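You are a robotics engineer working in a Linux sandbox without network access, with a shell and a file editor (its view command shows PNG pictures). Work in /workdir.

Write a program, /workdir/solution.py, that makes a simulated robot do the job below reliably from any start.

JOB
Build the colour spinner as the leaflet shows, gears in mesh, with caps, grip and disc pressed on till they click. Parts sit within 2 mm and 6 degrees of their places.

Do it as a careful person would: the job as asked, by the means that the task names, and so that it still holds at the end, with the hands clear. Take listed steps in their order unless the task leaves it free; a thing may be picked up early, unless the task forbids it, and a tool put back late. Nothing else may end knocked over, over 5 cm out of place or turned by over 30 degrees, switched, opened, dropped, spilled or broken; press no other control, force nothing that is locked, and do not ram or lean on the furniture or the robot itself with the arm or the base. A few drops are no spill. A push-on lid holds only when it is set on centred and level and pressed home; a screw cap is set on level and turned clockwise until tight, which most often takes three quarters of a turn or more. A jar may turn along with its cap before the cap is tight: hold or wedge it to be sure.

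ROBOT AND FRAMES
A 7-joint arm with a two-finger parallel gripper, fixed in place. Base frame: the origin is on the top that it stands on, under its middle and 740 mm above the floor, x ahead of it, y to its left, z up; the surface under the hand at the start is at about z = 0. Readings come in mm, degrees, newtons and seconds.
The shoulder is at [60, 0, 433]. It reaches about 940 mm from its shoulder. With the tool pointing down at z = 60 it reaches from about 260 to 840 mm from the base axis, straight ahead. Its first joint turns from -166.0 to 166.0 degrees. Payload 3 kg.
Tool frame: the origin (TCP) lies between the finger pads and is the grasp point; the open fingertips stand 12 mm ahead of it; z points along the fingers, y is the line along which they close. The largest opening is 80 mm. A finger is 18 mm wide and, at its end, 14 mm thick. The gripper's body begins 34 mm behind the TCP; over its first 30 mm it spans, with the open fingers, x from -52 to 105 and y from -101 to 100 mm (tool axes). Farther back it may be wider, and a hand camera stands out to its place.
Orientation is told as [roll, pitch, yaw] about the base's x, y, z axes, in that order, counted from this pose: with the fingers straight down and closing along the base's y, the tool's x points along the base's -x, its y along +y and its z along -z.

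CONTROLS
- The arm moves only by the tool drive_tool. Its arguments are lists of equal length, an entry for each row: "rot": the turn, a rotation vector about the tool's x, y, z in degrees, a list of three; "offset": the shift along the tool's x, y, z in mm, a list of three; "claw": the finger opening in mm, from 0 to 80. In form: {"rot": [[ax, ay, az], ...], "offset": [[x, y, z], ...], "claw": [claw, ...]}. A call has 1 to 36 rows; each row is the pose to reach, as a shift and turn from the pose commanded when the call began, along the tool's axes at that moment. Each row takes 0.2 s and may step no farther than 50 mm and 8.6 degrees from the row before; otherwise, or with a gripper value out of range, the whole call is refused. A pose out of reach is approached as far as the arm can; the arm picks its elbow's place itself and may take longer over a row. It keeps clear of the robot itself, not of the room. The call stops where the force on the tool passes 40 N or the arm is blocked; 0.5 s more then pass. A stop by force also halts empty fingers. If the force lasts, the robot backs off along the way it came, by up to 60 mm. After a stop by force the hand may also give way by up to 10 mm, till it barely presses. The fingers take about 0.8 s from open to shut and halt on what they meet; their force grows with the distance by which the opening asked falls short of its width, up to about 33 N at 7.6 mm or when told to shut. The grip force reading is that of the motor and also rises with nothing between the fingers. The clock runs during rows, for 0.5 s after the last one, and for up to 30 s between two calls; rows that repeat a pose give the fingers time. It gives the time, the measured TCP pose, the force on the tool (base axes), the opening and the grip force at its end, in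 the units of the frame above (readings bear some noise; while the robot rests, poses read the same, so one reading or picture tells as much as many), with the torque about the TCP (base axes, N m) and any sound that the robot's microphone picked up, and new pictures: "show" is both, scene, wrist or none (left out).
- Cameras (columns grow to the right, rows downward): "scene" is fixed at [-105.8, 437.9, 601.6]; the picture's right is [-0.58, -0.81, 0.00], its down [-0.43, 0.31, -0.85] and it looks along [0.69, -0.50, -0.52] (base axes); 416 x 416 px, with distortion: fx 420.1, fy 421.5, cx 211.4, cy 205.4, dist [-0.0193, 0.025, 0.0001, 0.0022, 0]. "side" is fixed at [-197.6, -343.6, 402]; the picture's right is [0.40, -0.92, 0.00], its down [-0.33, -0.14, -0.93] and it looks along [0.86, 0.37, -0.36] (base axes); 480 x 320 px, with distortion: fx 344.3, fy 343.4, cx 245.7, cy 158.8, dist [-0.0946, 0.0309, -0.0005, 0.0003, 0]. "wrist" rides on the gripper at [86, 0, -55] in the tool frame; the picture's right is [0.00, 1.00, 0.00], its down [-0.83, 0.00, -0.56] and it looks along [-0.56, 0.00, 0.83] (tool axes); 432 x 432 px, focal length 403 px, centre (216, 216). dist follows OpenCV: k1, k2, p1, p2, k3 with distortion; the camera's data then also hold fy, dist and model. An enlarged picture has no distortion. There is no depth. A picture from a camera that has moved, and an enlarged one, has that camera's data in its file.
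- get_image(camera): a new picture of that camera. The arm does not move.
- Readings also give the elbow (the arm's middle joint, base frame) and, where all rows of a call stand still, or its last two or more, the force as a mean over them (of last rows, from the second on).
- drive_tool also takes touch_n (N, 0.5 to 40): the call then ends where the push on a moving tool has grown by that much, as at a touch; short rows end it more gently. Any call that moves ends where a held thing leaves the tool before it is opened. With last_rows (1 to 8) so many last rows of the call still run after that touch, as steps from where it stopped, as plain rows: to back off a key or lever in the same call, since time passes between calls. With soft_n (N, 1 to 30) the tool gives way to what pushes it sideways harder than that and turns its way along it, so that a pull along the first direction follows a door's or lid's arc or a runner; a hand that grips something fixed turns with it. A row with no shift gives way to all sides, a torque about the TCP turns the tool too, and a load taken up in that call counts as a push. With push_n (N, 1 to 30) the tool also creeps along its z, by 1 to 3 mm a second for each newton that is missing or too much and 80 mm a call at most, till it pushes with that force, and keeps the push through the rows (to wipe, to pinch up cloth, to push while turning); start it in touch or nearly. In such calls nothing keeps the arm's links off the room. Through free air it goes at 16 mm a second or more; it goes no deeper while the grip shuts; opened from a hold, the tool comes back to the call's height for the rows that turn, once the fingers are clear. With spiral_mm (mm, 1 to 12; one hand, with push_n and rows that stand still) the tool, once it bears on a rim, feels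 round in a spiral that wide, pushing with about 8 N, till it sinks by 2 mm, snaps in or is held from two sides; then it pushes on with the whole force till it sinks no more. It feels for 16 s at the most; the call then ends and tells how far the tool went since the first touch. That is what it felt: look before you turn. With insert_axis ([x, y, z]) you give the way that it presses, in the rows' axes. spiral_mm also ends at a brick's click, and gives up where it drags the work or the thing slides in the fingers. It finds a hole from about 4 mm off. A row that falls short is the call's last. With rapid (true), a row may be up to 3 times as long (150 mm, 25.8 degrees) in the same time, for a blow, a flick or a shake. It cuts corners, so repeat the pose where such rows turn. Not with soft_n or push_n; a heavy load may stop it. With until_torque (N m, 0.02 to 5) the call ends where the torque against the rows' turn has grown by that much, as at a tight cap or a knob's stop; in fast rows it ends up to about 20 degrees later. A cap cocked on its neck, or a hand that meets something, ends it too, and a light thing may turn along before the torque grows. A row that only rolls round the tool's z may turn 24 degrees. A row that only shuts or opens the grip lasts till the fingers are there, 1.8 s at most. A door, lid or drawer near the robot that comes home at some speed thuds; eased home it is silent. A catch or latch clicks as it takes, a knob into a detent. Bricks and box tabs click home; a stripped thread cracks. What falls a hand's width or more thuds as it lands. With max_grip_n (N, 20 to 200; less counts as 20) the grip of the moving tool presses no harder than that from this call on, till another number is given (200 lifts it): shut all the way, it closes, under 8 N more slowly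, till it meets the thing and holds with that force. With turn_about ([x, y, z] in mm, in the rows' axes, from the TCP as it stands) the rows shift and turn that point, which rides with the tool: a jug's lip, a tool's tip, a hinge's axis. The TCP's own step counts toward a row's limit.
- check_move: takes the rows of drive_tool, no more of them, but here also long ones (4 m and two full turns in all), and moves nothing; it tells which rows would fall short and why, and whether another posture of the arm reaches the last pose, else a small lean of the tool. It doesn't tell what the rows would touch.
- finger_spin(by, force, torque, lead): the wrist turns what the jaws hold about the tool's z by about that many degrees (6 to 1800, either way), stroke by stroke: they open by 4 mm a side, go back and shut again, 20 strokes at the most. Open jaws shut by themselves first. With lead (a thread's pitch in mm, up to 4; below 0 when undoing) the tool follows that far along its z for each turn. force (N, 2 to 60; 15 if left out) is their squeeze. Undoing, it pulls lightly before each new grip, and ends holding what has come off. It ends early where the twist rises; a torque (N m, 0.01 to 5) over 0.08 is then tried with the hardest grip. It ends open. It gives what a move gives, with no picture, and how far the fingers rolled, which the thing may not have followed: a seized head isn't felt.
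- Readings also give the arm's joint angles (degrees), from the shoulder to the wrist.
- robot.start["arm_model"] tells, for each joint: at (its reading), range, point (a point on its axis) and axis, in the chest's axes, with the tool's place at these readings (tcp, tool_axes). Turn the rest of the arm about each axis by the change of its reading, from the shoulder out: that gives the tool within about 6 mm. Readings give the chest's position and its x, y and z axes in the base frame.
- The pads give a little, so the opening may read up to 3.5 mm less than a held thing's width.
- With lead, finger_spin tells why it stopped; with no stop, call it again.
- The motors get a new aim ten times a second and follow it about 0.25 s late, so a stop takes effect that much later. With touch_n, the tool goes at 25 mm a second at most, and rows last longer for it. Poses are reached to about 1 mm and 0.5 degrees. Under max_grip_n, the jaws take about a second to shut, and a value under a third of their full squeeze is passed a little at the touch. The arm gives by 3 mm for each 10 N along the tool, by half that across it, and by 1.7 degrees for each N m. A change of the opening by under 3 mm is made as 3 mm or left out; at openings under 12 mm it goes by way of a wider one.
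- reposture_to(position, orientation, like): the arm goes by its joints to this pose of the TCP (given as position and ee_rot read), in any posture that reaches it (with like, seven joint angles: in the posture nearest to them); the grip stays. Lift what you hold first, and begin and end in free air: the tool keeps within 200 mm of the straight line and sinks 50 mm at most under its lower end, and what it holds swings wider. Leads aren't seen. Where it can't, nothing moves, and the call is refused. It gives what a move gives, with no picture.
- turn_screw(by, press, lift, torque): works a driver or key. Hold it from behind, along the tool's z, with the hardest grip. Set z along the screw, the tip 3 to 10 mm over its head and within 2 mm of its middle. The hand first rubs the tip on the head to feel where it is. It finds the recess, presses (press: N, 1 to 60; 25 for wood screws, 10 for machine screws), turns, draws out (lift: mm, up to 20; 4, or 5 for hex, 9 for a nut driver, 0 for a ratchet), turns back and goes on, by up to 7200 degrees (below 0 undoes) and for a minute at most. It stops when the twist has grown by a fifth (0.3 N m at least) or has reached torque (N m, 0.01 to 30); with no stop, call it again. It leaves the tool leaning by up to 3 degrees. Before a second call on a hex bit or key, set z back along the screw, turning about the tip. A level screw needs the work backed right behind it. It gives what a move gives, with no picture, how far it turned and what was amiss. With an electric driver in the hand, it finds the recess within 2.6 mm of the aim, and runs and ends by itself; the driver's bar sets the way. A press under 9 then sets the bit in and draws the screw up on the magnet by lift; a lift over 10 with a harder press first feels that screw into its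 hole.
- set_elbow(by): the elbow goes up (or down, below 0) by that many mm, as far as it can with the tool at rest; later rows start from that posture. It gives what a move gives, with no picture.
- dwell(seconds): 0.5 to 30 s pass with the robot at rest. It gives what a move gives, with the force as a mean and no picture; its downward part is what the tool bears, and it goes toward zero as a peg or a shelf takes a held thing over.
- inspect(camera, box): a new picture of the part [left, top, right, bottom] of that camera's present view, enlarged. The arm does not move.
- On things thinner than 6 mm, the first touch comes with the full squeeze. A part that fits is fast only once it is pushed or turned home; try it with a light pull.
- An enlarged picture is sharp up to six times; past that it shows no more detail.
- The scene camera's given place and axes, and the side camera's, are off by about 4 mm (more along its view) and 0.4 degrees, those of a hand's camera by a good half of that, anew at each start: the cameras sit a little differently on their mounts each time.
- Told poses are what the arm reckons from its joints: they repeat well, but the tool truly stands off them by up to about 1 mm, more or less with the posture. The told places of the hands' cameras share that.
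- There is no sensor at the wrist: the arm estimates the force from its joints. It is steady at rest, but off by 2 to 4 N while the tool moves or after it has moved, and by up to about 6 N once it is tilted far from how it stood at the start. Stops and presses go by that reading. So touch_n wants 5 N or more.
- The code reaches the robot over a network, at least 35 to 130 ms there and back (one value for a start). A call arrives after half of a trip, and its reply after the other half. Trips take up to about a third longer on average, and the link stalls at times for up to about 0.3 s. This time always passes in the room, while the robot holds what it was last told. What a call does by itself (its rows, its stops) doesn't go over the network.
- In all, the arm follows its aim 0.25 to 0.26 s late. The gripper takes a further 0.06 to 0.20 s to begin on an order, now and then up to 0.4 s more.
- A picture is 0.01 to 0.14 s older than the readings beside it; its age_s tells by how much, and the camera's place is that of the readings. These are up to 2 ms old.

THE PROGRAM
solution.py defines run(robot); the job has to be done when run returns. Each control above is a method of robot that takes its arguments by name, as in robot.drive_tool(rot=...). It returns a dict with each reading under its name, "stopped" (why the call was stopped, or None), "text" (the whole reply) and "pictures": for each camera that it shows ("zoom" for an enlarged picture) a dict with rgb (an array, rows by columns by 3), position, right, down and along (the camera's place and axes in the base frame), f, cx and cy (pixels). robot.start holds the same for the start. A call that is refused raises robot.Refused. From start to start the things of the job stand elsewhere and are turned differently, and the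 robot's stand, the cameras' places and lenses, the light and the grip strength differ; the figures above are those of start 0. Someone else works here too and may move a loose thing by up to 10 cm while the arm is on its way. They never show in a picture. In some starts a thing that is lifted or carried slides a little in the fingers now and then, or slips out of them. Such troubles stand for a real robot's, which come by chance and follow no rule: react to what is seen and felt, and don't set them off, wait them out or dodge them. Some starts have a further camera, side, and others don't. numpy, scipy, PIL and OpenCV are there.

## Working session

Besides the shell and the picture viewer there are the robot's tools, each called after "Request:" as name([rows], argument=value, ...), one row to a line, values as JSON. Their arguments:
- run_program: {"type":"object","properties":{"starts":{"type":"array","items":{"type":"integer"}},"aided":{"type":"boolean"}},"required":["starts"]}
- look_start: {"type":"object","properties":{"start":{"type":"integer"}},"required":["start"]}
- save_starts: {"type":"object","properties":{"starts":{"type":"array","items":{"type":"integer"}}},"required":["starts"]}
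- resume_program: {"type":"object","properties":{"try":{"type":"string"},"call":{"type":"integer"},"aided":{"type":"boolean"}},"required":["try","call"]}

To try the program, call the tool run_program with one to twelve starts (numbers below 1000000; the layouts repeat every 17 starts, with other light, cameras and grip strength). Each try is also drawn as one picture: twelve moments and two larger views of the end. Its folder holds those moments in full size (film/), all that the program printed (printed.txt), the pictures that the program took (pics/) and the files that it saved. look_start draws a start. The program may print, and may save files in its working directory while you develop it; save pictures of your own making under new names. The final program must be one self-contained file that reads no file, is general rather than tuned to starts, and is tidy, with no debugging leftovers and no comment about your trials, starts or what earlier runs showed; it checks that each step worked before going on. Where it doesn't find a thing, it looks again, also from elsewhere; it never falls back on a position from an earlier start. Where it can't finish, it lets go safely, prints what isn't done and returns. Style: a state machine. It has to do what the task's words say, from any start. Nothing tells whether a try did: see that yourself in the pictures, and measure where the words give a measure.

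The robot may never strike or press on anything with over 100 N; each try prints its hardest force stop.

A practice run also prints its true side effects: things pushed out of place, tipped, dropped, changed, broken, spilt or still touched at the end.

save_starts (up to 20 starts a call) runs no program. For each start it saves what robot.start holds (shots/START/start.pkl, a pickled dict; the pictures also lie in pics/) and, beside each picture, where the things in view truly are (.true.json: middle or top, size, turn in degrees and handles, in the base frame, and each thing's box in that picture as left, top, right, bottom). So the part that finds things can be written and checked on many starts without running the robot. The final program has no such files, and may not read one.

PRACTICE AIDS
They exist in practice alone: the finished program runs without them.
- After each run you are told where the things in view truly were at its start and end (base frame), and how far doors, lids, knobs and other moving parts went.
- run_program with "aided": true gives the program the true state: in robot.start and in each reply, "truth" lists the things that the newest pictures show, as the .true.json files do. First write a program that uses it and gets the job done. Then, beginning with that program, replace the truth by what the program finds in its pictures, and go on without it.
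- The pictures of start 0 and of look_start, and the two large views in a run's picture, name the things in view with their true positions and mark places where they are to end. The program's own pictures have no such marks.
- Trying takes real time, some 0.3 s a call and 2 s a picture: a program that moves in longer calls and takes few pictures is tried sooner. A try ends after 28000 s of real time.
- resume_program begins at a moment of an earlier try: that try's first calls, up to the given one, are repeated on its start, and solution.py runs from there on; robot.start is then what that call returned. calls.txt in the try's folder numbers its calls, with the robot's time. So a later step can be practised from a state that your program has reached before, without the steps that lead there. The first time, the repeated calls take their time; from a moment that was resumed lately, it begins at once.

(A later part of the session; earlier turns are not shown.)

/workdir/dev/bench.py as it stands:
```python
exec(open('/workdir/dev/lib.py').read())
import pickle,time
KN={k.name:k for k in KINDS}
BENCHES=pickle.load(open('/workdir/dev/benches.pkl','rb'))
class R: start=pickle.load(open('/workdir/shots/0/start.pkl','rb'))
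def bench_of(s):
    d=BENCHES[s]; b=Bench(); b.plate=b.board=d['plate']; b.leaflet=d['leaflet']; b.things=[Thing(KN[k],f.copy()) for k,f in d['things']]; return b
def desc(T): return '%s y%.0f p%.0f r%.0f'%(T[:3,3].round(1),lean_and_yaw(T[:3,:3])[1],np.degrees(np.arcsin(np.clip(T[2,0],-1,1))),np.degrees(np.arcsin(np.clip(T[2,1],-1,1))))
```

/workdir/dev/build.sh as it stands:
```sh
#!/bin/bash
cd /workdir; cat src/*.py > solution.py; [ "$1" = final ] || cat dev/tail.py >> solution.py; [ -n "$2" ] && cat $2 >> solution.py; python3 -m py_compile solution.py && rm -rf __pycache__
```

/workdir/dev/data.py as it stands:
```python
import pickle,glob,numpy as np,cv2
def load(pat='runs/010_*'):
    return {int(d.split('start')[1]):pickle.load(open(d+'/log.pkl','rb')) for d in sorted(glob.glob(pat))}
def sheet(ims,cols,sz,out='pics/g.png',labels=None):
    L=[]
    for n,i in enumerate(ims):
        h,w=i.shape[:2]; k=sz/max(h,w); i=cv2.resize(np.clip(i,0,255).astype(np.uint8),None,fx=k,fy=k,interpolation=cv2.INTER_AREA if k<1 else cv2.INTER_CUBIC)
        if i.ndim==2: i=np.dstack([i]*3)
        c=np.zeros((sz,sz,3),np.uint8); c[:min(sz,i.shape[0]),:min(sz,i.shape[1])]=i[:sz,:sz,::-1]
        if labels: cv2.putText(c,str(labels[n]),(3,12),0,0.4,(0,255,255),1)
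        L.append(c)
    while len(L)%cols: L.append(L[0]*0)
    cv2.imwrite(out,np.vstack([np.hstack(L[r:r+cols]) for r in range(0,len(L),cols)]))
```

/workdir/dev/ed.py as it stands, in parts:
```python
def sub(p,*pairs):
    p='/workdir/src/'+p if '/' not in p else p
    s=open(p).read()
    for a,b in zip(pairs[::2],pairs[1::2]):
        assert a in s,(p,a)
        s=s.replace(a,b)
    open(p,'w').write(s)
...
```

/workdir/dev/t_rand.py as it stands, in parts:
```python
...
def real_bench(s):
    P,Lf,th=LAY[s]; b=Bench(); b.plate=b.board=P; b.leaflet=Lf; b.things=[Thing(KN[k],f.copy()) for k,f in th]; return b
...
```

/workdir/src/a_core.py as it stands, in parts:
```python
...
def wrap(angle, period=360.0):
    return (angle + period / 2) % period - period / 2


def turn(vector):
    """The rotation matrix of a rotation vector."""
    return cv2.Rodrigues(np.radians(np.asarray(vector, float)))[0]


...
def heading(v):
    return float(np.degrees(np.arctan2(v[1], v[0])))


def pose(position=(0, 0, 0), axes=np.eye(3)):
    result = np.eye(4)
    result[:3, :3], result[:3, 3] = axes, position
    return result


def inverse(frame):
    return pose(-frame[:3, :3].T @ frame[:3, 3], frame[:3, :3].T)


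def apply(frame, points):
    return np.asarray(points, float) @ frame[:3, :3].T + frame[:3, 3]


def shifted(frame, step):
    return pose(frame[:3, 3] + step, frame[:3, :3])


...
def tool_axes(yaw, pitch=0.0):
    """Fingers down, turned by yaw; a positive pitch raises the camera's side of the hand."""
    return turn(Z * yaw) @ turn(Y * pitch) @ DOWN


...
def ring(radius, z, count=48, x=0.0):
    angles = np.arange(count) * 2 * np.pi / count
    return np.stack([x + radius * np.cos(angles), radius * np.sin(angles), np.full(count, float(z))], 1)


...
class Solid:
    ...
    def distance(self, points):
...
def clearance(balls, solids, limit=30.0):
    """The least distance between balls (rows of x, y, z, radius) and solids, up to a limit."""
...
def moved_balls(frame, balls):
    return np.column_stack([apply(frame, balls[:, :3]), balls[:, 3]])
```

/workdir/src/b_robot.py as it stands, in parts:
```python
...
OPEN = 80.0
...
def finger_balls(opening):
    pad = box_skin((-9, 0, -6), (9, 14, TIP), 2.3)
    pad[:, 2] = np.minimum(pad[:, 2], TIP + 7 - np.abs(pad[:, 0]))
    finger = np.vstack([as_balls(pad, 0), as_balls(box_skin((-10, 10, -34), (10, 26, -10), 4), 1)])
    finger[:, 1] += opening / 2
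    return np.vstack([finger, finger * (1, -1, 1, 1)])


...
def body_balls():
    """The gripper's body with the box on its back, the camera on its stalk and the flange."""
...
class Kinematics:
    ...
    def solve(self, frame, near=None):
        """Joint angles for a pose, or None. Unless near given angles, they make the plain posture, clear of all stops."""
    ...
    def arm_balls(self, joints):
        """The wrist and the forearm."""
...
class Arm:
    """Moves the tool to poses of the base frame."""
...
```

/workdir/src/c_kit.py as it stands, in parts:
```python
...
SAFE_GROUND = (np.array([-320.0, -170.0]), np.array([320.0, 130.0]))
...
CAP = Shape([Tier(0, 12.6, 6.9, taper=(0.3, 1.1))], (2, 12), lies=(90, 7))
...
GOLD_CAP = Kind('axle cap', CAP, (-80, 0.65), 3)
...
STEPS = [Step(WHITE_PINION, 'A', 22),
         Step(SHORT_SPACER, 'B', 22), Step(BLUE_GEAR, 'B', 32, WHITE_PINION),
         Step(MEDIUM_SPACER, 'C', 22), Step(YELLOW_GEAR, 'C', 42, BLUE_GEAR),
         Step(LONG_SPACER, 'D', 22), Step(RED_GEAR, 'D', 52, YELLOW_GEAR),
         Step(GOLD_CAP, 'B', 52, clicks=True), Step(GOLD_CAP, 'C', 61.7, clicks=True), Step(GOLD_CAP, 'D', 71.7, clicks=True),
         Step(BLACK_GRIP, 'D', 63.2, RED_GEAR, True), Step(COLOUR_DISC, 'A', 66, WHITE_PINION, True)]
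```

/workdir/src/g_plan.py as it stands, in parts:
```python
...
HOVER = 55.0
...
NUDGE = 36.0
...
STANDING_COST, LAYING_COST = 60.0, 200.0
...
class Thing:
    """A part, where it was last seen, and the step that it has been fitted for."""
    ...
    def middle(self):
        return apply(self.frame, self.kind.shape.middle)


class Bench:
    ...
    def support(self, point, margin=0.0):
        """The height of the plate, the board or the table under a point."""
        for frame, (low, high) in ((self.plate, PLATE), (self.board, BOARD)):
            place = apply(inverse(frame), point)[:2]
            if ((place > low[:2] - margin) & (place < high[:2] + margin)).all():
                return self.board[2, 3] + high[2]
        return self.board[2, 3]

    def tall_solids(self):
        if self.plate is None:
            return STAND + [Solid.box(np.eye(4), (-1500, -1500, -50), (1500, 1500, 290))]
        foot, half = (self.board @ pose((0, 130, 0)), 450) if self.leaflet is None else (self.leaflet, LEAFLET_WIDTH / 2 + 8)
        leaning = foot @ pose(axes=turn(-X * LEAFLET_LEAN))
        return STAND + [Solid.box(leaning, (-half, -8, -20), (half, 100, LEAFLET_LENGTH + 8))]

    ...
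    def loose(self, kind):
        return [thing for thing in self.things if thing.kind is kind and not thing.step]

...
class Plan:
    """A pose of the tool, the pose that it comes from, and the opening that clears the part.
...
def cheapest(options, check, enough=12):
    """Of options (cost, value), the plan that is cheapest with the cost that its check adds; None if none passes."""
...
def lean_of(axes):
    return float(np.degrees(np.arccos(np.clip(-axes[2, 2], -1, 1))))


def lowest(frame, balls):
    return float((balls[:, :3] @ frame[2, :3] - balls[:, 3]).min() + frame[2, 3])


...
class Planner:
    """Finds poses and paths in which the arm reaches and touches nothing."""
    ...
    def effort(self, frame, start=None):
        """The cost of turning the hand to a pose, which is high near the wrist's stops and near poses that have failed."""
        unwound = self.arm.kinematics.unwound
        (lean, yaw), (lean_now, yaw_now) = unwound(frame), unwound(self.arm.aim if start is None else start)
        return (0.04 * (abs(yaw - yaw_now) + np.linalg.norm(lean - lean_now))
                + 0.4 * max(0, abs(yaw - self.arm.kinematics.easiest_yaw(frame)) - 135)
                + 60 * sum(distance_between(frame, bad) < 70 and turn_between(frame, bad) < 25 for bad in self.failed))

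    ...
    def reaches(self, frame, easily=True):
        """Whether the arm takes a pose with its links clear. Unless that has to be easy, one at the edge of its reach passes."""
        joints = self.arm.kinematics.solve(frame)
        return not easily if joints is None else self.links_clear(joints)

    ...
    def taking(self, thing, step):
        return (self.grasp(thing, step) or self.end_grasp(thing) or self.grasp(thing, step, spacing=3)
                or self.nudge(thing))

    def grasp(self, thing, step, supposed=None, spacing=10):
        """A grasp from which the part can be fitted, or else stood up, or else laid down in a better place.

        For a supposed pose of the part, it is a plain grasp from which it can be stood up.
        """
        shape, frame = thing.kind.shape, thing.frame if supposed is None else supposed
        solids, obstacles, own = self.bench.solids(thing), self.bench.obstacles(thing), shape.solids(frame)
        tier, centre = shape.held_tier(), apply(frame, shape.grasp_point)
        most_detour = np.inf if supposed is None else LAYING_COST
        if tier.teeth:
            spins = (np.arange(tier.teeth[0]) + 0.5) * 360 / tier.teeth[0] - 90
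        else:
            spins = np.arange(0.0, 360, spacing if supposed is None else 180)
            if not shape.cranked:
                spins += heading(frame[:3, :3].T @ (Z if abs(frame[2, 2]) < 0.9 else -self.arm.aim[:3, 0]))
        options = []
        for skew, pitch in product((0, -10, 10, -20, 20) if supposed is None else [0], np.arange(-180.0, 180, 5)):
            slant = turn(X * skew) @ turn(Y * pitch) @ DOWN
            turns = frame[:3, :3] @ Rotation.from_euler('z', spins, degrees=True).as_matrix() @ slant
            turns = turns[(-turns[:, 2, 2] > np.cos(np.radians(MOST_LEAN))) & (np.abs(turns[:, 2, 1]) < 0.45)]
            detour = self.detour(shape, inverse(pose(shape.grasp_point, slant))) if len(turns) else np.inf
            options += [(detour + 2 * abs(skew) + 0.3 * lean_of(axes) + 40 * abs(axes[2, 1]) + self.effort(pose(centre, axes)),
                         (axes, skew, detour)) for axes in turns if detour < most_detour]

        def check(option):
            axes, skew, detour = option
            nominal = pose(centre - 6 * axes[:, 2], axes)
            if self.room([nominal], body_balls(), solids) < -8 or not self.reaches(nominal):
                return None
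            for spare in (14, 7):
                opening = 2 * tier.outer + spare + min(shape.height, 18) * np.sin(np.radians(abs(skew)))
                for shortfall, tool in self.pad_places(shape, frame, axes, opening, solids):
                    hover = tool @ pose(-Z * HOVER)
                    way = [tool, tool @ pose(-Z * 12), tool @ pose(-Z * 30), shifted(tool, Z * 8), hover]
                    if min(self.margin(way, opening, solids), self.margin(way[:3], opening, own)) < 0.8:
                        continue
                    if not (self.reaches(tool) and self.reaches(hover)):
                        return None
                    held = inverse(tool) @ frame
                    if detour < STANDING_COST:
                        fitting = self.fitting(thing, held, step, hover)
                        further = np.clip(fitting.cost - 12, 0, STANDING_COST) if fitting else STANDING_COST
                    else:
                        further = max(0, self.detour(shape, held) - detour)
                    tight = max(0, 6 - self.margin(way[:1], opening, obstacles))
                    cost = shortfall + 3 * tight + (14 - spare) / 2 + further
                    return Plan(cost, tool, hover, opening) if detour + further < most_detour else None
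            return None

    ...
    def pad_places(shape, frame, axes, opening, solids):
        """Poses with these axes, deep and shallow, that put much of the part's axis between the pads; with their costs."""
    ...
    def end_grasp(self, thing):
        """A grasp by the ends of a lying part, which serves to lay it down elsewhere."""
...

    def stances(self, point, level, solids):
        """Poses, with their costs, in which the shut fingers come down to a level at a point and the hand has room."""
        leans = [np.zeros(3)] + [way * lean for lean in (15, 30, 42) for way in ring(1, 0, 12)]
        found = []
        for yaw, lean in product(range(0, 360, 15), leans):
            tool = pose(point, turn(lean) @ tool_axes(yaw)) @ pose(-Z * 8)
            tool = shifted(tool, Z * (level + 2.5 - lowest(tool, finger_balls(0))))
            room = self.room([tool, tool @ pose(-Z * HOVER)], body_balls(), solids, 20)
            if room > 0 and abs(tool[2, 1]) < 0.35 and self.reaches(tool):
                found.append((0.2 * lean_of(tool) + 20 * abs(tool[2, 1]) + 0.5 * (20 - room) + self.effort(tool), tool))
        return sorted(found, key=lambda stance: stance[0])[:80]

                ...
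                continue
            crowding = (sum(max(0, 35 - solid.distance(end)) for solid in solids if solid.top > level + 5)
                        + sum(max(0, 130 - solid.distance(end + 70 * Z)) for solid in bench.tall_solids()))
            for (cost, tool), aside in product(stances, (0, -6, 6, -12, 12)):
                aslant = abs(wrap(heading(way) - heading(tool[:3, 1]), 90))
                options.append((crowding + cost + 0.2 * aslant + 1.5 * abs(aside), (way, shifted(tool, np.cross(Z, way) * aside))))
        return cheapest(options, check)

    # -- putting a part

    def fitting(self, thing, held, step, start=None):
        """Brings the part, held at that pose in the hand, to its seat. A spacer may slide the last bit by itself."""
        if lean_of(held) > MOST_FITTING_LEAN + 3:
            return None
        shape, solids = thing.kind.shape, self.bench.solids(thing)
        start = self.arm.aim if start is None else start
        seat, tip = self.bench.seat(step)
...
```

View /workdir/pics/g.png

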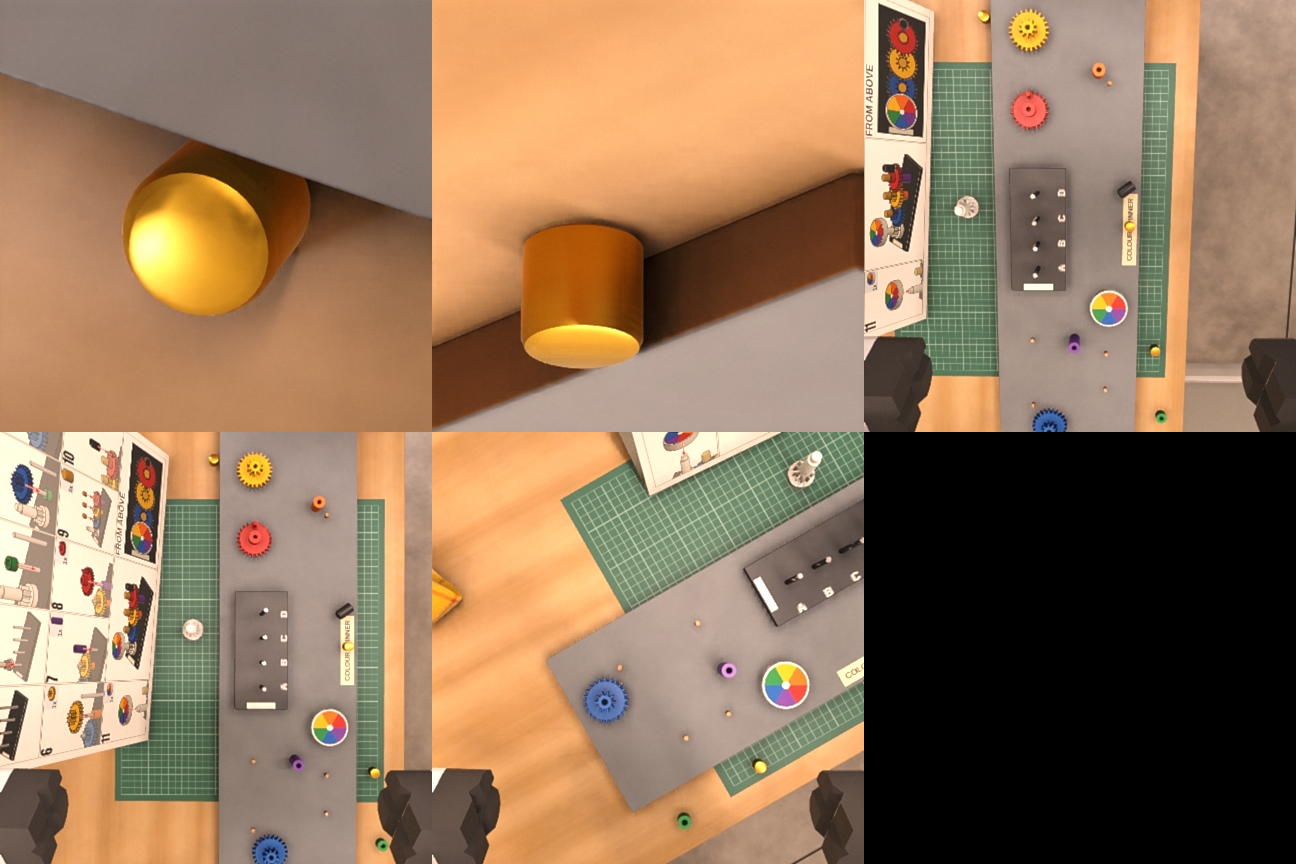

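```bash
cd /workdir; cat dev/ed.py; cp -r src /tmp/src_bak_022; python3 - <<'E'
import re
p='/workdir/src/g_plan.py'; s=open(p).read()
a=s.index('    def stances('); b=s.index('    # -- putting a part')
new='''    def stances(self, point, level, side):
        """Poses, with their costs, in which the hand has room while its fingers come down to a level at a point.

        Side 0 puts the shut fingers there; side 1 or -1 puts one finger of the open hand there.
        """
        solids, fingers = self.bench.tall_solids(), finger_balls(OPEN * abs(side))
        leans = [np.zeros(3)] + [way * lean for lean in (15, 30, 42) for way in ring(1, 0, 12)]
        found = []
        for yaw, lean in product(heading(self.bench.board[:3, 0]) + np.arange(0, 360, 15), leans):
            tool = pose(point, turn(lean) @ tool_axes(yaw)) @ pose((0, side * (OPEN / 2 + 7), -8))
            tool = shifted(tool, Z * (level + 2.5 - lowest(tool, fingers)))
            room = self.room([tool, tool @ pose(-Z * HOVER)], body_balls(), solids, 20)
            if room > 0 and abs(tool[2, 1]) < (0.03 if side else 0.35) and self.reaches(tool):
                found.append((0.2 * lean_of(tool) + 20 * abs(tool[2, 1]) + 0.5 * (20 - room) + self.effort(tool), tool, side))
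        return sorted(found, key=lambda stance: stance[0])[:25 if side else 80]

    def nudge(self, thing):
        """A push that moves a part, which the fingers can't get round, to where there is more room."""
        bench, shape = self.bench, thing.kind.shape
        solids, own, level = bench.solids(thing), shape.solids(thing.frame), lowest(thing.frame, shape.balls)

        def check(option):
            way, tool, opening = option
            fingers, behind = finger_balls(opening), (shifted(tool, -way * back) for back in range(8, 80, 2))
            tool = next((frame for frame in behind if self.room([frame, frame @ pose(-Z * 12)], fingers, own) > 2), tool)
            stroke, hover = way * (NUDGE + 2), tool @ pose(-Z * HOVER)
            frames = [shifted(frame, stroke * share) for frame in (tool, tool @ pose(-Z * 20), hover) for share in (0, 0.5, 1)]
            margin = self.margin(frames, opening, solids) if self.room([tool], fingers, solids + own) > 1.2 else 0
            if margin < 1.2 or not all(map(self.reaches, (tool, hover, shifted(tool, stroke)))):
                return None
            tight = 10 * max(0, 2.5 - margin) + 10 - self.room(frames, body_balls(), solids, 10)
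            return Plan(tight, tool, hover, opening, stroke=stroke)

        options, stances = [], [stance for side in (0, 1, -1) for stance in self.stances(thing.middle, level, side)]
        least_room = min(0.5, self.room([shifted(thing.frame, 2 * Z)], shape.balls, solids) - 0.5)
        for way in ring(1, 0, 24) @ bench.board[:3, :3].T:
            end, frames = thing.middle + way * NUDGE, [shifted(thing.frame, way * NUDGE * share + 2 * Z) for share in (0.3, 0.6, 1)]
            place = apply(inverse(bench.board), end)[:2]
            safe = (place > SAFE_GROUND[0]).all() and (place < SAFE_GROUND[1]).all() and bench.support(end, -8) > level - 5
            if not safe or self.room(frames, shape.balls, solids) < least_room:
                continue
            crowding = (sum(max(0, 35 - solid.distance(end)) for solid in solids if solid.top > level + 5)
                        + sum(max(0, 130 - solid.distance(end + 70 * Z)) for solid in bench.tall_solids()))
            for (cost, tool, side), aside in product(stances, (0, -3, 3, -6, 6, -12, 12)):
                aslant = abs(wrap(heading(way) - heading(tool[:3, 1]), 180 if side else 90))
                if not side or (aslant < 20 and abs(aside) < 10):
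                    options.append((crowding + cost + 0.2 * aslant + 1.5 * abs(aside) + 10 * abs(side),
                                    (way, shifted(tool, np.cross(Z, way) * aside), OPEN * abs(side))))
        return cheapest(options, check)

'''
s=s[:a]+new+s[b:]
s=s.replace('''        return (self.grasp(thing, step) or self.end_grasp(thing) or self.grasp(thing, step, spacing=3)
                or self.nudge(thing))''','''        return self.grasp(thing, step) or self.end_grasp(thing) or self.nudge(thing)''')
s=s.replace("def grasp(self, thing, step, supposed=None, spacing=10):","def grasp(self, thing, step, supposed=None):").replace("np.arange(0.0, 360, spacing if supposed is None else 180)","np.arange(0.0, 360, 10 if supposed is None else 180)")
open(p,'w').write(s)
E
cat dev/lib.py | head; cat > /tmp/t8.py <<'E'
exec(open('/workdir/dev/t_rand.py').read().rsplit("\nif __name",1)[0])
def trial(a):
    s,seed=a; rg=np.random.default_rng(seed); out=[]
    b=real_bench(s); arm=Arm(R); pl=Planner(arm,b)
    th=min(b.loose(GOLD_CAP),key=lambda t:t.middle[0]); b.things=[th]
    if seed:
        sh=np.r_[rg.uniform(-4,4,2),0]; b.plate=b.board=shifted(b.plate,sh); b.leaflet=shifted(b.leaflet,sh+np.r_[rg.uniform(-3,3,2),0]); th.frame=shifted(th.frame,sh+np.r_[rg.uniform(-1.5,1.5,2),0])
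    t=time.process_time()
    for n in range(5):
        p=pl.taking(th,STEPS[9])
        out.append('%s %s'%(th.middle[:2].round(),p and (desc(p.tool),round(p.cost),round(p.opening),p.stroke is not None and p.stroke[:2].round().tolist())))
        if not p or p.stroke is None: break
        th.frame=shifted(th.frame,p.stroke*.85); arm.aim=p.hover
    return '%s %.0fs\n   '%(a,time.process_time()-t)+'\n   '.join(out)
from multiprocessing import Pool
for l in Pool(2).imap(trial,[(0,k) for k in range(6)]+[(4,k) for k in range(3)]): print(l)
E
OMP_NUM_THREADS=1 python3 /tmp/t8.py
```

```text
def sub(p,*pairs):
    p='/workdir/src/'+p if '/' not in p else p
    s=open(p).read()
    for a,b in zip(pairs[::2],pairs[1::2]):
        assert a in s,(p,a)
        s=s.replace(a,b)
    open(p,'w').write(s)
def between(p,a,b,new):
    p='/workdir/src/'+p if '/' not in p else p
    s=open(p).read(); i=s.index(a); j=s.index(b,i) if b else len(s); open(p,'w').write(s[:i]+new+s[j:])
import sys,glob,os
for _f in sorted(glob.glob('/workdir/src/*.py')):
    exec(compile(open(_f).read(),_f,'exec'))
sys.path.insert(0,'/workdir/dev')
from data import *
np.set_printoptions(precision=2,suppress=True,linewidth=170)
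(0, 0) 14s
   [ 216. -130.] ('[ 244.5 -136.1   17.9] y-75 p11 r-11', 266, 0, [-37.0, -10.0])
   [ 185. -138.] None
(0, 1) 13s
   [ 216. -126.] ('[ 243.  -134.1   16.8] y-75 p14 r-4', 286, 0, [-38.0, 0.0])
   [ 184. -126.] None
(0, 2) 2s
   [ 215. -130.] ('[ 216.5 -140.    16.3] y-80 p20 r-0', 53, 28, False)
(0, 3) 10s
   [ 212. -132.] ('[ 240.  -138.4   17.9] y-75 p11 r-11', 272, 0, [-37.0, -10.0])
   [ 181. -140.] ('[ 180.7 -140.    15.6] y-86 p20 r-0', 46, 28, False)
(0, 4) 2s
   [ 220. -130.] ('[ 221.8 -138.1   15.7] y-80 p20 r-0', 52, 28, False)
(0, 5) 2s
   [ 218. -127.] ('[ 219.  -135.7   15.7] y-80 p20 r-0', 55, 28, False)
(4, 0) 7s
   [102. 232.] ('[ 76.1 229.3  17.2] y90 p42 r-0', 161, 0, [27.0, 27.0])
   [125. 255.] ('[ 99.4 245.   19.4] y105 p40 r-10', 122, 0, [19.0, 33.0])
   [141. 283.] ('[139.8 284.   17.9] y135 p50 r0', 107, 28, False)
(4, 1) 8s
   [101. 236.] ('[ 75.6 232.7  17.2] y90 p42 r-0', 157, 0, [27.0, 27.0])
   [124. 258.] ('[ 98.9 248.4  19.4] y105 p40 r-10', 118, 0, [19.0, 33.0])
   [140. 286.] ('[139.4 287.3  15.8] y135 p45 r0', 106, 28, False)
(4, 2) 7s
   [100. 231.] ('[ 74.5 228.4  17.2] y90 p42 r-0', 161, 0, [27.0, 27.0])
   [123. 254.] ('[ 97.8 244.1  19.4] y105 p40 r-10', 123, 0, [19.0, 33.0])
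   [139. 282.] ('[138.1 283.1  17.9] y135 p50 r0', 108, 28, False)
```

```bash
cd /workdir; cat > /tmp/t9.py <<'E'
exec(open('/workdir/dev/t_rand.py').read().rsplit("\nif __name",1)[0])
b=real_bench(0); arm=Arm(R); pl=Planner(arm,b); K=arm.kinematics
th=min(b.loose(GOLD_CAP),key=lambda t:t.middle[0]); b.things=[th]
for side in (1,-1):
    for c,t,s in pl.stances(th.middle,0,side)[:12]: print(side,round(c),desc(t))
solids=b.solids(th); T=b.tall_solids()
print(b.leaflet[:3,3],apply(b.leaflet,(210,0,0)))
for x in (216,232,247,262,280,300):
  for yaw in (-90,90):
    for pitch in (-20,-10,0,10,20):
        tool=pose((x,-133,15),tool_axes(yaw,pitch)); bb=moved_balls(tool,body_balls()); j=K.solve(tool)
        print(x,yaw,pitch,'stand %.0f leaf %.0f'%(clearance(bb,T[:3]),clearance(bb,T[3:])), None if j is None else 'links %.0f %.0f'%(clearance(K.arm_balls(j),T[:1]),clearance(K.arm_balls(j),T[3:])),end=' | ')
    print()
E
OMP_NUM_THREADS=1 python3 /tmp/t9.py
```

```text
1 6 [ 258.3 -108.    15.9] y-60 p15 r-0
1 11 [241.9 -90.   15.9] y-30 p15 r-0
1 12 [221.9 -82.5  16.1] y-0 p42 r-0
1 13 [ 263.4 -131.8   15.9] y-90 p15 r-0
1 13 [220.6 -82.5  16.4] y-0 p30 r-0
1 15 [243.5 -90.9  16.4] y-30 p30 r-0
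1 17 [ 259.2 -109.6   16.4] y-60 p30 r-0
1 18 [197.7 -86.1  16.1] y30 p42 r-0
1 20 [244.7 -91.6  16.1] y-30 p42 r-0
-1 10 [ 259.  -149.7   16.4] y60 p30 r-0
-1 13 [ 259.7 -148.5   16.1] y60 p42 r-0
-1 13 [241.9 -90.   15.9] y150 p-15 r0
-1 20 [243.5 -90.9  16.4] y150 p-30 r0
-1 21 [ 263.4 -124.3   16.1] y90 p42 r-0
-1 26 [244.7 -91.6  16.1] y150 p-42 r0
-1 26 [220.6 -82.5  16.4] y180 p-30 r0
-1 31 [221.9 -82.5  16.1] y180 p-42 r0
[ 416.49 -212.67    0.06] [ 207.06 -197.16    0.06]
216 -90 -20 stand -18 leaf 30 None | 216 -90 -10 stand -19 leaf 30 None | 216 -90 0 stand -15 leaf 28 None | 216 -90 10 stand -12 leaf 17 None | 216 -90 20 stand -3 leaf 7 links 30 21 | 
216 90 -20 stand -3 leaf -38 links 30 21 | 216 90 -10 stand -12 leaf -33 None | 216 90 0 stand -15 leaf -16 None | 216 90 10 stand -19 leaf 3 None | 216 90 20 stand -18 leaf 21 None | 
232 -90 -20 stand -18 leaf 30 None | 232 -90 -10 stand -19 leaf 30 None | 232 -90 0 stand -15 leaf 29 None | 232 -90 10 stand -12 leaf 18 None | 232 -90 20 stand -3 leaf 8 links 30 22 | 
232 90 -20 stand -3 leaf -47 links 30 22 | 232 90 -10 stand -12 leaf -33 None | 232 90 0 stand -15 leaf -15 None | 232 90 10 stand -19 leaf 4 None | 232 90 20 stand -18 leaf 22 None | 
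247 -90 -20 stand -8 leaf 30 None | 247 -90 -10 stand -8 leaf 30 None | 247 -90 0 stand -8 leaf 30 None | 247 -90 10 stand -8 leaf 19 links 30 30 | 247 -90 20 stand -3 leaf 9 links 30 23 | 
247 90 -20 stand -3 leaf -48 links 30 23 | 247 90 -10 stand -10 leaf -32 links 30 30 | 247 90 0 stand -10 leaf -14 None | 247 90 10 stand -10 leaf 5 None | 247 90 20 stand -10 leaf 23 None | 
262 -90 -20 stand 7 leaf 30 None | 262 -90 -10 stand 7 leaf 30 None | 262 -90 0 stand 7 leaf 30 None | 262 -90 10 stand 7 leaf 20 links 30 30 | 262 -90 20 stand 7 leaf 10 links 30 24 | 
262 90 -20 stand 5 leaf -47 links 30 24 | 262 90 -10 stand 5 leaf -31 links 30 30 | 262 90 0 stand 5 leaf -13 None | 262 90 10 stand 5 leaf 6 None | 262 90 20 stand 5 leaf 24 None | 
280 -90 -20 stand 25 leaf 30 None | 280 -90 -10 stand 25 leaf 30 None | 280 -90 0 stand 25 leaf 30 None | 280 -90 10 stand 25 leaf 21 links 30 30 | 280 -90 20 stand 25 leaf 11 links 30 26 | 
280 90 -20 stand 23 leaf -46 links 30 26 | 280 90 -10 stand 23 leaf -30 links 30 30 | 280 90 0 stand 23 leaf -12 None | 280 90 10 stand 23 leaf 8 None | 280 90 20 stand 23 leaf 26 None | 
300 -90 -20 stand 30 leaf 30 None | 300 -90 -10 stand 30 leaf 30 None | 300 -90 0 stand 30 leaf 30 None | 300 -90 10 stand 30 leaf 22 links 30 30 | 300 -90 20 stand 30 leaf 12 links 30 27 | 
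300 90 -20 stand 30 leaf -45 links 30 27 | 300 90 -10 stand 30 leaf -29 links 30 30 | 300 90 0 stand 30 leaf -10 None | 300 90 10 stand 30 leaf 9 None | 300 90 20 stand 30 leaf 27 None | 
```

```bash
cd /workdir; cp /tmp/src_bak_022/g_plan.py src/g_plan.py; cat > /tmp/t9.py <<'E'
exec(open('/workdir/dev/t_rand.py').read().rsplit("\nif __name",1)[0])
D=pickle.load(open('/workdir/runs/022_start85/views.pkl','rb')); r=D['views'][65]
b=real_bench(0); b.plate=b.board=D['plate']; b.leaflet=D['leaflet']; arm=Arm(R); pl=Planner(arm,b); K=arm.kinematics
th=Thing(GOLD_CAP,r['frame']); b.things=[th]
solids=b.solids(th); T=b.tall_solids()
for yaw in (-90,-85,-80,-75,-70,-65,-60):
  for pitch in (10,15,20,25,30):
    ax=tool_axes(yaw,pitch); o=''
    for op in (21,):
      for c,tool in pl.pad_places(CAP,th.frame,ax,op,solids)[:1]:
        way=[tool, tool @ pose(-Z * 12), tool @ pose(-Z * 30), shifted(tool, Z * 8), tool@pose(-Z*HOVER)]
        bb=np.vstack([moved_balls(w,body_balls()) for w in way]); b0=moved_balls(tool,body_balls()); j=K.solve(tool)
        o+=' c%.0f %s stand %.0f/%.0f leaf %.0f/%.0f fing %.1f %s'%(c,tool[:3,3].round(0),clearance(b0,T[:3]),clearance(bb,T[:3]),clearance(b0,T[3:]),clearance(bb,T[3:]),pl.room(way,finger_balls(op),solids), None if j is None else 'links %.0f %.0f'%(clearance(K.arm_balls(j),T[:1]),clearance(K.arm_balls(j),T[3:])))
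    print(yaw,pitch,o)
E
OMP_NUM_THREADS=1 python3 /tmp/t9.py; grep -h "leaflet\|LEAF" -r dev/*.py | head -5
```

```text
-90 10  c6 [ 215. -131.   16.] stand -14/-14 leaf 16/16 fing 2.1 None
-90 15  c7 [ 215. -132.   16.] stand -8/-9 leaf 10/10 fing 1.8 links 30 30
-90 20  c8 [ 215. -132.   17.] stand -4/-4 leaf 6/6 fing 1.6 links 30 20
-90 25  c8 [ 215. -133.   16.] stand 1/-1 leaf 1/1 fing 1.9 links 30 0
-90 30  c8 [ 215. -128.   21.] stand -1/-3 leaf 2/-1 fing 0.7 links 30 -11
-85 10  c7 [ 216. -133.   16.] stand -6/-6 leaf 14/14 fing 1.9 None
-85 15  c9 [ 216. -134.   16.] stand -1/-2 leaf 8/8 fing 2.2 links 30 30
-85 20  c9 [ 216. -134.   17.] stand 4/2 leaf 4/4 fing 1.7 links 30 19
-85 25  c10 [ 216. -135.   16.] stand 9/7 leaf -2/-2 fing 1.9 links 30 -0
-85 30  c8 [ 215. -129.   21.] stand 5/1 leaf 0/-2 fing -0.1 links 30 -11
-80 10  c9 [ 216. -135.   15.] stand 1/1 leaf 12/12 fing 1.8 None
-80 15  c11 [ 217. -136.   16.] stand 6/5 leaf 6/6 fing 1.7 links 30 30
-80 20  c11 [ 217. -136.   16.] stand 11/9 leaf 2/2 fing 1.5 links 30 18
-80 25  c12 [ 217. -137.   16.] stand 16/13 leaf -3/-3 fing 2.0 links 30 -1
-80 30  c13 [ 217. -137.   16.] stand 20/17 leaf -9/-11 fing 1.6 links 30 -19
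-75 10  c14 [ 217. -136.   17.] stand 8/7 leaf 12/12 fing 1.1 None
-75 15  c14 [ 218. -137.   16.] stand 13/12 leaf 6/6 fing 1.2 links 30 30
-75 20 
-75 25 
-75 30 
-70 10 
-70 15 
-70 20 
-70 25 
-70 30 
-65 10 
-65 15 
-65 20 
-65 25 
-65 30 
-60 10 
-60 15 
-60 20 
-60 25 
-60 30 
    d=BENCHES[s]; b=Bench(); b.plate=b.board=d['plate']; b.leaflet=d['leaflet']; b.things=[Thing(KN[k],f.copy()) for k,f in d['things']]; return b
        for t in get('colour spinner leaflet')[:1]:
    b=Bench(); b.plate=r['plate']; b.board=D['views'][0]['plate']; b.leaflet=D['leaflet']; b.things=[Thing(KN[k],f) for k,f in r['things']]
    b.leaflet=find_leaflet([View(e['pic'],cam) for e in d['log'] if e['name']=='survey'],P)[1]
    P,Lf,th=LAY[s]; b=Bench(); b.plate=b.board=P; b.leaflet=Lf; b.things=[Thing(KN[k],f.copy()) for k,f in th]; return b
```

```bash
cd /workdir; cat >> /tmp/t9.py <<'E'
print()
for yaw in (-80,-75):
  for pitch in (10,12.5,15,17.5,20):
    ax=tool_axes(yaw,pitch); c=apply(th.frame,CAP.grasp_point)
    for _,tool in pl.pad_places(CAP,th.frame,ax,21,solids)[:1]:
        j0=np.array([-40,30,0,150,0,10,40.])
        print(yaw,pitch,[K.solve(f) is not None for f in (pose(c-6*ax[:,2],ax),tool,tool@pose(-Z*HOVER))],K.solve(tool), K.solve(tool@pose(-Z*HOVER)),K.solve(tool,j0))
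print(K.low,K.high)
E
OMP_NUM_THREADS=1 python3 /tmp/t9.py | tail -10
```

```text
-80 10 [False, False, False] None None [-56.79  44.45   8.24 167.5    1.96 -22.93  27.83]
-80 12.5 [False, True, False] [-62.29  43.81  13.83 166.67  11.03 -18.91  18.6 ] None [-60.57  43.43  11.02 166.87   5.02 -18.77  23.64]
-80 15 [True, True, False] [-65.51  43.37  17.31 165.48  18.41 -14.92  11.35] None [-63.54  42.78  13.33 165.98   8.34 -14.73  19.59]
-80 17.5 [True, True, True] [-67.32  42.78  20.48 163.8   29.16 -10.58   1.82] [-57.31  26.41  17.49 165.67  51.92   4.22 -12.86] [-65.79  41.98  15.37 165.01  12.54 -10.51  15.16]
-80 20 [True, True, True] [-66.52  41.95  21.66 161.78  41.07  -5.92  -8.28] [-53.18  25.77  12.31 164.55  50.1    9.18 -12.03] [-67.05  41.41  16.36 164.03  15.29  -6.53  12.18]
-75 10 [False, False, False] None None [-54.91  43.48   7.33 167.47   1.74 -21.7   24.28]
-75 12.5 [False, True, False] [-59.72  42.93  12.41 166.5   10.32 -17.64  15.74] None [-58.24  42.65   9.9  166.66   4.8  -17.55  20.32]
-75 15 [True, True, False] [-62.2   42.32  15.1  165.35  16.27 -13.5    9.91] None [-60.77  41.93  11.92 165.72   7.9  -13.4   16.67]
-75 17.5 [True, True, True] [-63.42  41.79  17.3  163.83  24.32  -9.23   2.74] [-55.09  26.07  15.3  166.06  44.87   4.48 -10.61] [-62.49  41.31  13.32 164.66  10.79  -9.25  13.44]
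[-164.  -99. -164.    6. -164.  -33. -209.] [164.  99. 164. 174. 164. 179. 119.]
```

```bash
cd /workdir; python3 - <<'E'
exec(open('dev/ed.py').read())
sub('g_plan.py',
'''        return (self.grasp(thing, step) or self.end_grasp(thing) or self.grasp(thing, step, spacing=3)
                or self.nudge(thing))''',
'''        return self.grasp(thing, step) or self.end_grasp(thing) or self.grasp(thing, step, finely=True) or self.nudge(thing)''',
"def grasp(self, thing, step, supposed=None, spacing=10):","def grasp(self, thing, step, supposed=None, finely=False):",
'''        most_detour = np.inf if supposed is None else LAYING_COST
''','''        most_detour = np.inf if supposed is None else LAYING_COST
        skews = (0, -10, 10, -20, 20) if supposed is None and not finely else [0]
''',
"np.arange(0.0, 360, spacing if supposed is None else 180)","np.arange(0.0, 360, 180 if supposed is not None else 2 if finely else 10)",
"product((0, -10, 10, -20, 20) if supposed is None else [0], np.arange(-180.0, 180, 5))","product(skews, np.arange(-180.0, 180, 2.5 if finely else 5))",
'''                    if not (self.reaches(tool) and self.reaches(hover)):
                        return None
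                    held''','''                    if not (self.reaches(tool) and self.reaches(hover, easily=not finely)):
                        return None
                    held''',
"(-half, -8, -20)","(-half, -5, -20)")
E
sed -i 's/\[(0,k) for k in range(6)\]+\[(4,k) for k in range(3)\]/[(0,k) for k in range(16)]/; s/return .%s %.0fs\\n   .%/return "%s %.0fs "%/' /tmp/t8.py;  OMP_NUM_THREADS=1 python3 /tmp/t8.py
```

```text
(0, 0) 1s [ 216. -130.] ('[ 217.9 -137.8   15.7] y-80 p20 r-0', 48, 28, False)
(0, 1) 2s [ 216. -126.] ('[ 217.4 -134.5   15.7] y-80 p20 r-0', 55, 28, False)
(0, 2) 1s [ 215. -130.] ('[ 216.5 -140.    16.3] y-80 p20 r-0', 44, 28, False)
(0, 3) 1s [ 212. -132.] ('[ 213.4 -140.2   15.7] y-80 p20 r-0', 50, 28, False)
(0, 4) 1s [ 220. -130.] ('[ 221.8 -138.1   15.7] y-80 p20 r-0', 43, 28, False)
(0, 5) 1s [ 218. -127.] ('[ 219.  -135.7   15.7] y-80 p20 r-0', 46, 28, False)
(0, 6) 1s [ 218. -130.] ('[ 219.7 -139.    16.6] y-80 p20 r-0', 45, 28, False)
(0, 7) 1s [ 217. -125.] ('[ 218.5 -134.8   16.3] y-80 p20 r-0', 45, 28, False)
(0, 8) 1s [ 216. -126.] ('[ 217.6 -134.3   15.7] y-80 p20 r-0', 53, 28, False)
(0, 9) 2s [ 220. -130.] ('[ 221.8 -139.6   16.3] y-80 p20 r-0', 53, 28, False)
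(0, 10) 1s [ 220. -133.] ('[ 221.4 -140.4   16. ] y-80 p20 r-0', 42, 28, False)
(0, 11) 1s [ 212. -128.] ('[ 214.1 -137.8   16.3] y-80 p20 r-0', 42, 28, False)
(0, 12) 1s [ 214. -127.] ('[ 215.3 -134.2   16. ] y-80 p20 r-0', 41, 28, False)
(0, 13) 1s [ 218. -125.] ('[ 219.8 -134.9   16.3] y-80 p20 r-0', 45, 28, False)
(0, 14) 2s [ 219. -130.] ('[ 221.  -138.8   15.7] y-80 p20 r-0', 54, 28, False)
(0, 15) 1s [ 218. -128.] ('[ 219.5 -135.5   16. ] y-80 p20 r-0', 40, 28, False)
```

```bash
cd /workdir; cat > /tmp/t10.py <<'E'
exec(open('/workdir/dev/t_rand.py').read().rsplit("\nif __name",1)[0])
D=pickle.load(open('/workdir/runs/022_start85/views.pkl','rb')); r=D['views'][65]
for d in (0,2,4,6,8):
    b=real_bench(0); b.plate=b.board=D['plate']; b.leaflet=shifted(D['leaflet'],Y*d); arm=Arm(R); pl=Planner(arm,b); K=arm.kinematics
    th=Thing(GOLD_CAP,r['frame']); b.things=[th]; t=time.time()
    p=pl.taking(th,STEPS[9]); print(d,p and (desc(p.tool),round(p.cost),p.opening,p.stroke),'%.1fs'%(time.time()-t))
E
OMP_NUM_THREADS=1 python3 /tmp/t10.py; dev/build.sh
```

```text
0 ('[ 216.9 -137.4   16.7] y-80 p20 r0', 55, np.float64(27.8), None) 1.6s
2 ('[ 216.6 -136.1   16.1] y-80 p20 r0', 60, np.float64(20.8), None) 1.8s
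4 ('[ 216.7 -136.3   16.6] y-80 p15 r0', 41, np.float64(27.8), None) 12.5s
6 ('[ 216.7 -136.3   16.6] y-80 p15 r0', 46, np.float64(27.8), None) 11.3s
8 ('[ 242.2 -135.6   17.2] y-75 p14 r-4', 290, 0, array([-38.,   0.,   0.])) 17.7s
```

Request:
run_program(starts=[102,119])

```text
start 102: the program ran to its end; ended at 673 s after 516 calls; force stops 0; side effects: none; picture: runs/023_start102/film.png
truly, at the start (base frame, mm): gear plate middle [495.0, -60.0, 46.0], turned -180.0 degrees; tall pinion middle [465.0, -159.0, 26.0], turned 90.0 degrees; short spacer middle [780.0, 120.0, 5.0], turned 114.0 degrees; medium spacer middle [286.0, 20.0, 22.0], turned -90.0 degrees; long spacer middle [654.0, -10.0, 27.0], turned -87.0 degrees; double gear middle [787.0, -46.0, 22.0], turned 115.0 degrees; double gear middle [235.0, -70.0, 22.0], turned -180.0 degrees; crank gear middle [335.0, -70.0, 25.0], turned -180.0 degrees; axle cap middle [673.0, 107.0, 7.0], turned 12.0 degrees; axle cap middle [489.0, 65.0, 19.0], turned -26.0 degrees; axle cap middle [215.0, -129.0, 7.0], turned -85.0 degrees; crank grip middle [439.0, 59.0, 20.0], turned -178.0 degrees; colour disc middle [605.0, 38.0, 18.0], turned -180.0 degrees
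truly, at the end (base frame, mm): gear plate middle [495.0, -60.0, 46.0], turned 180.0 degrees; tall pinion middle [547.0, -60.0, 48.0], turned -179.0 degrees; medium spacer middle [478.0, -60.0, 32.0], turned -24.0 degrees; long spacer middle [444.0, -60.0, 37.0], turned -15.0 degrees; double gear middle [512.0, -60.0, 42.0], turned 119.0 degrees; double gear middle [478.0, -60.0, 52.0], turned 176.0 degrees; crank gear middle [444.0, -60.0, 65.0], turned -179.0 degrees; axle cap middle [478.0, -60.0, 68.0], turned 28.0 degrees; axle cap middle [512.0, -60.0, 58.0], turned -2.0 degrees; axle cap middle [443.0, -60.0, 78.0], turned -52.0 degrees; crank grip middle [426.0, -60.0, 75.0], turned -161.0 degrees; colour disc middle [547.0, -60.0, 72.0], turned -180.0 degrees; gear project board middle [495.0, -20.0, 10.0], turned -180.0 degrees; colour spinner leaflet middle [411.0, -306.0, 133.0], turned 176.0 degrees
The colour spinner is built.

start 119: the program ran to its end; ended at 534 s after 429 calls; force stops 2, the hardest at 47 N; side effects: none; picture: runs/023_start119/film.png
truly, at the start (base frame, mm): gear plate middle [495.0, -60.0, 46.0], turned -180.0 degrees; tall pinion middle [465.0, -159.0, 26.0], turned 90.0 degrees; short spacer middle [780.0, 120.0, 5.0], turned 114.0 degrees; medium spacer middle [286.0, 20.0, 22.0], turned -90.0 degrees; long spacer middle [654.0, -10.0, 27.0], turned -87.0 degrees; double gear middle [787.0, -46.0, 22.0], turned 115.0 degrees; double gear middle [235.0, -70.0, 22.0], turned -180.0 degrees; crank gear middle [335.0, -70.0, 25.0], turned -180.0 degrees; axle cap middle [673.0, 107.0, 7.0], turned 12.0 degrees; axle cap middle [489.0, 65.0, 19.0], turned -26.0 degrees; axle cap middle [215.0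, -129.0, 7.0], turned -85.0 degrees; crank grip middle [439.0, 59.0, 20.0], turned -178.0 degrees; colour disc middle [605.0, 38.0, 18.0], turned -180.0 degrees; colour spinner leaflet middle [411.0, -306.0, 133.0], turned 176.0 degrees; gear project board middle [495.0, -20.0, 10.0], turned -180.0 degrees
truly, at the end (base frame, mm): gear plate middle [495.0, -60.0, 46.0], turned -180.0 degrees; tall pinion middle [547.0, -60.0, 48.0], turned 92.0 degrees; medium spacer middle [478.0, -60.0, 32.0], turned -23.0 degrees; long spacer middle [444.0, -60.0, 37.0], turned -14.0 degrees; double gear middle [512.0, -60.0, 42.0], turned 114.0 degrees; double gear middle [478.0, -59.0, 52.0], turned 174.0 degrees; crank gear middle [444.0, -60.0, 65.0], turned -175.0 degrees; axle cap middle [478.0, -60.0, 68.0], turned 29.0 degrees; axle cap middle [512.0, -60.0, 58.0], turned -2.0 degrees; axle cap middle [443.0, -60.0, 78.0], turned -85.0 degrees; crank grip middle [426.0, -61.0, 75.0], turned -148.0 degrees; colour disc middle [547.0, -60.0, 72.0], turned -180.0 degrees; gear project board middle [495.0, -20.0, 10.0], turned -180.0 degrees; colour spinner leaflet middle [411.0, -306.0, 133.0], turned 176.0 degrees
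The colour spinner is built.
```

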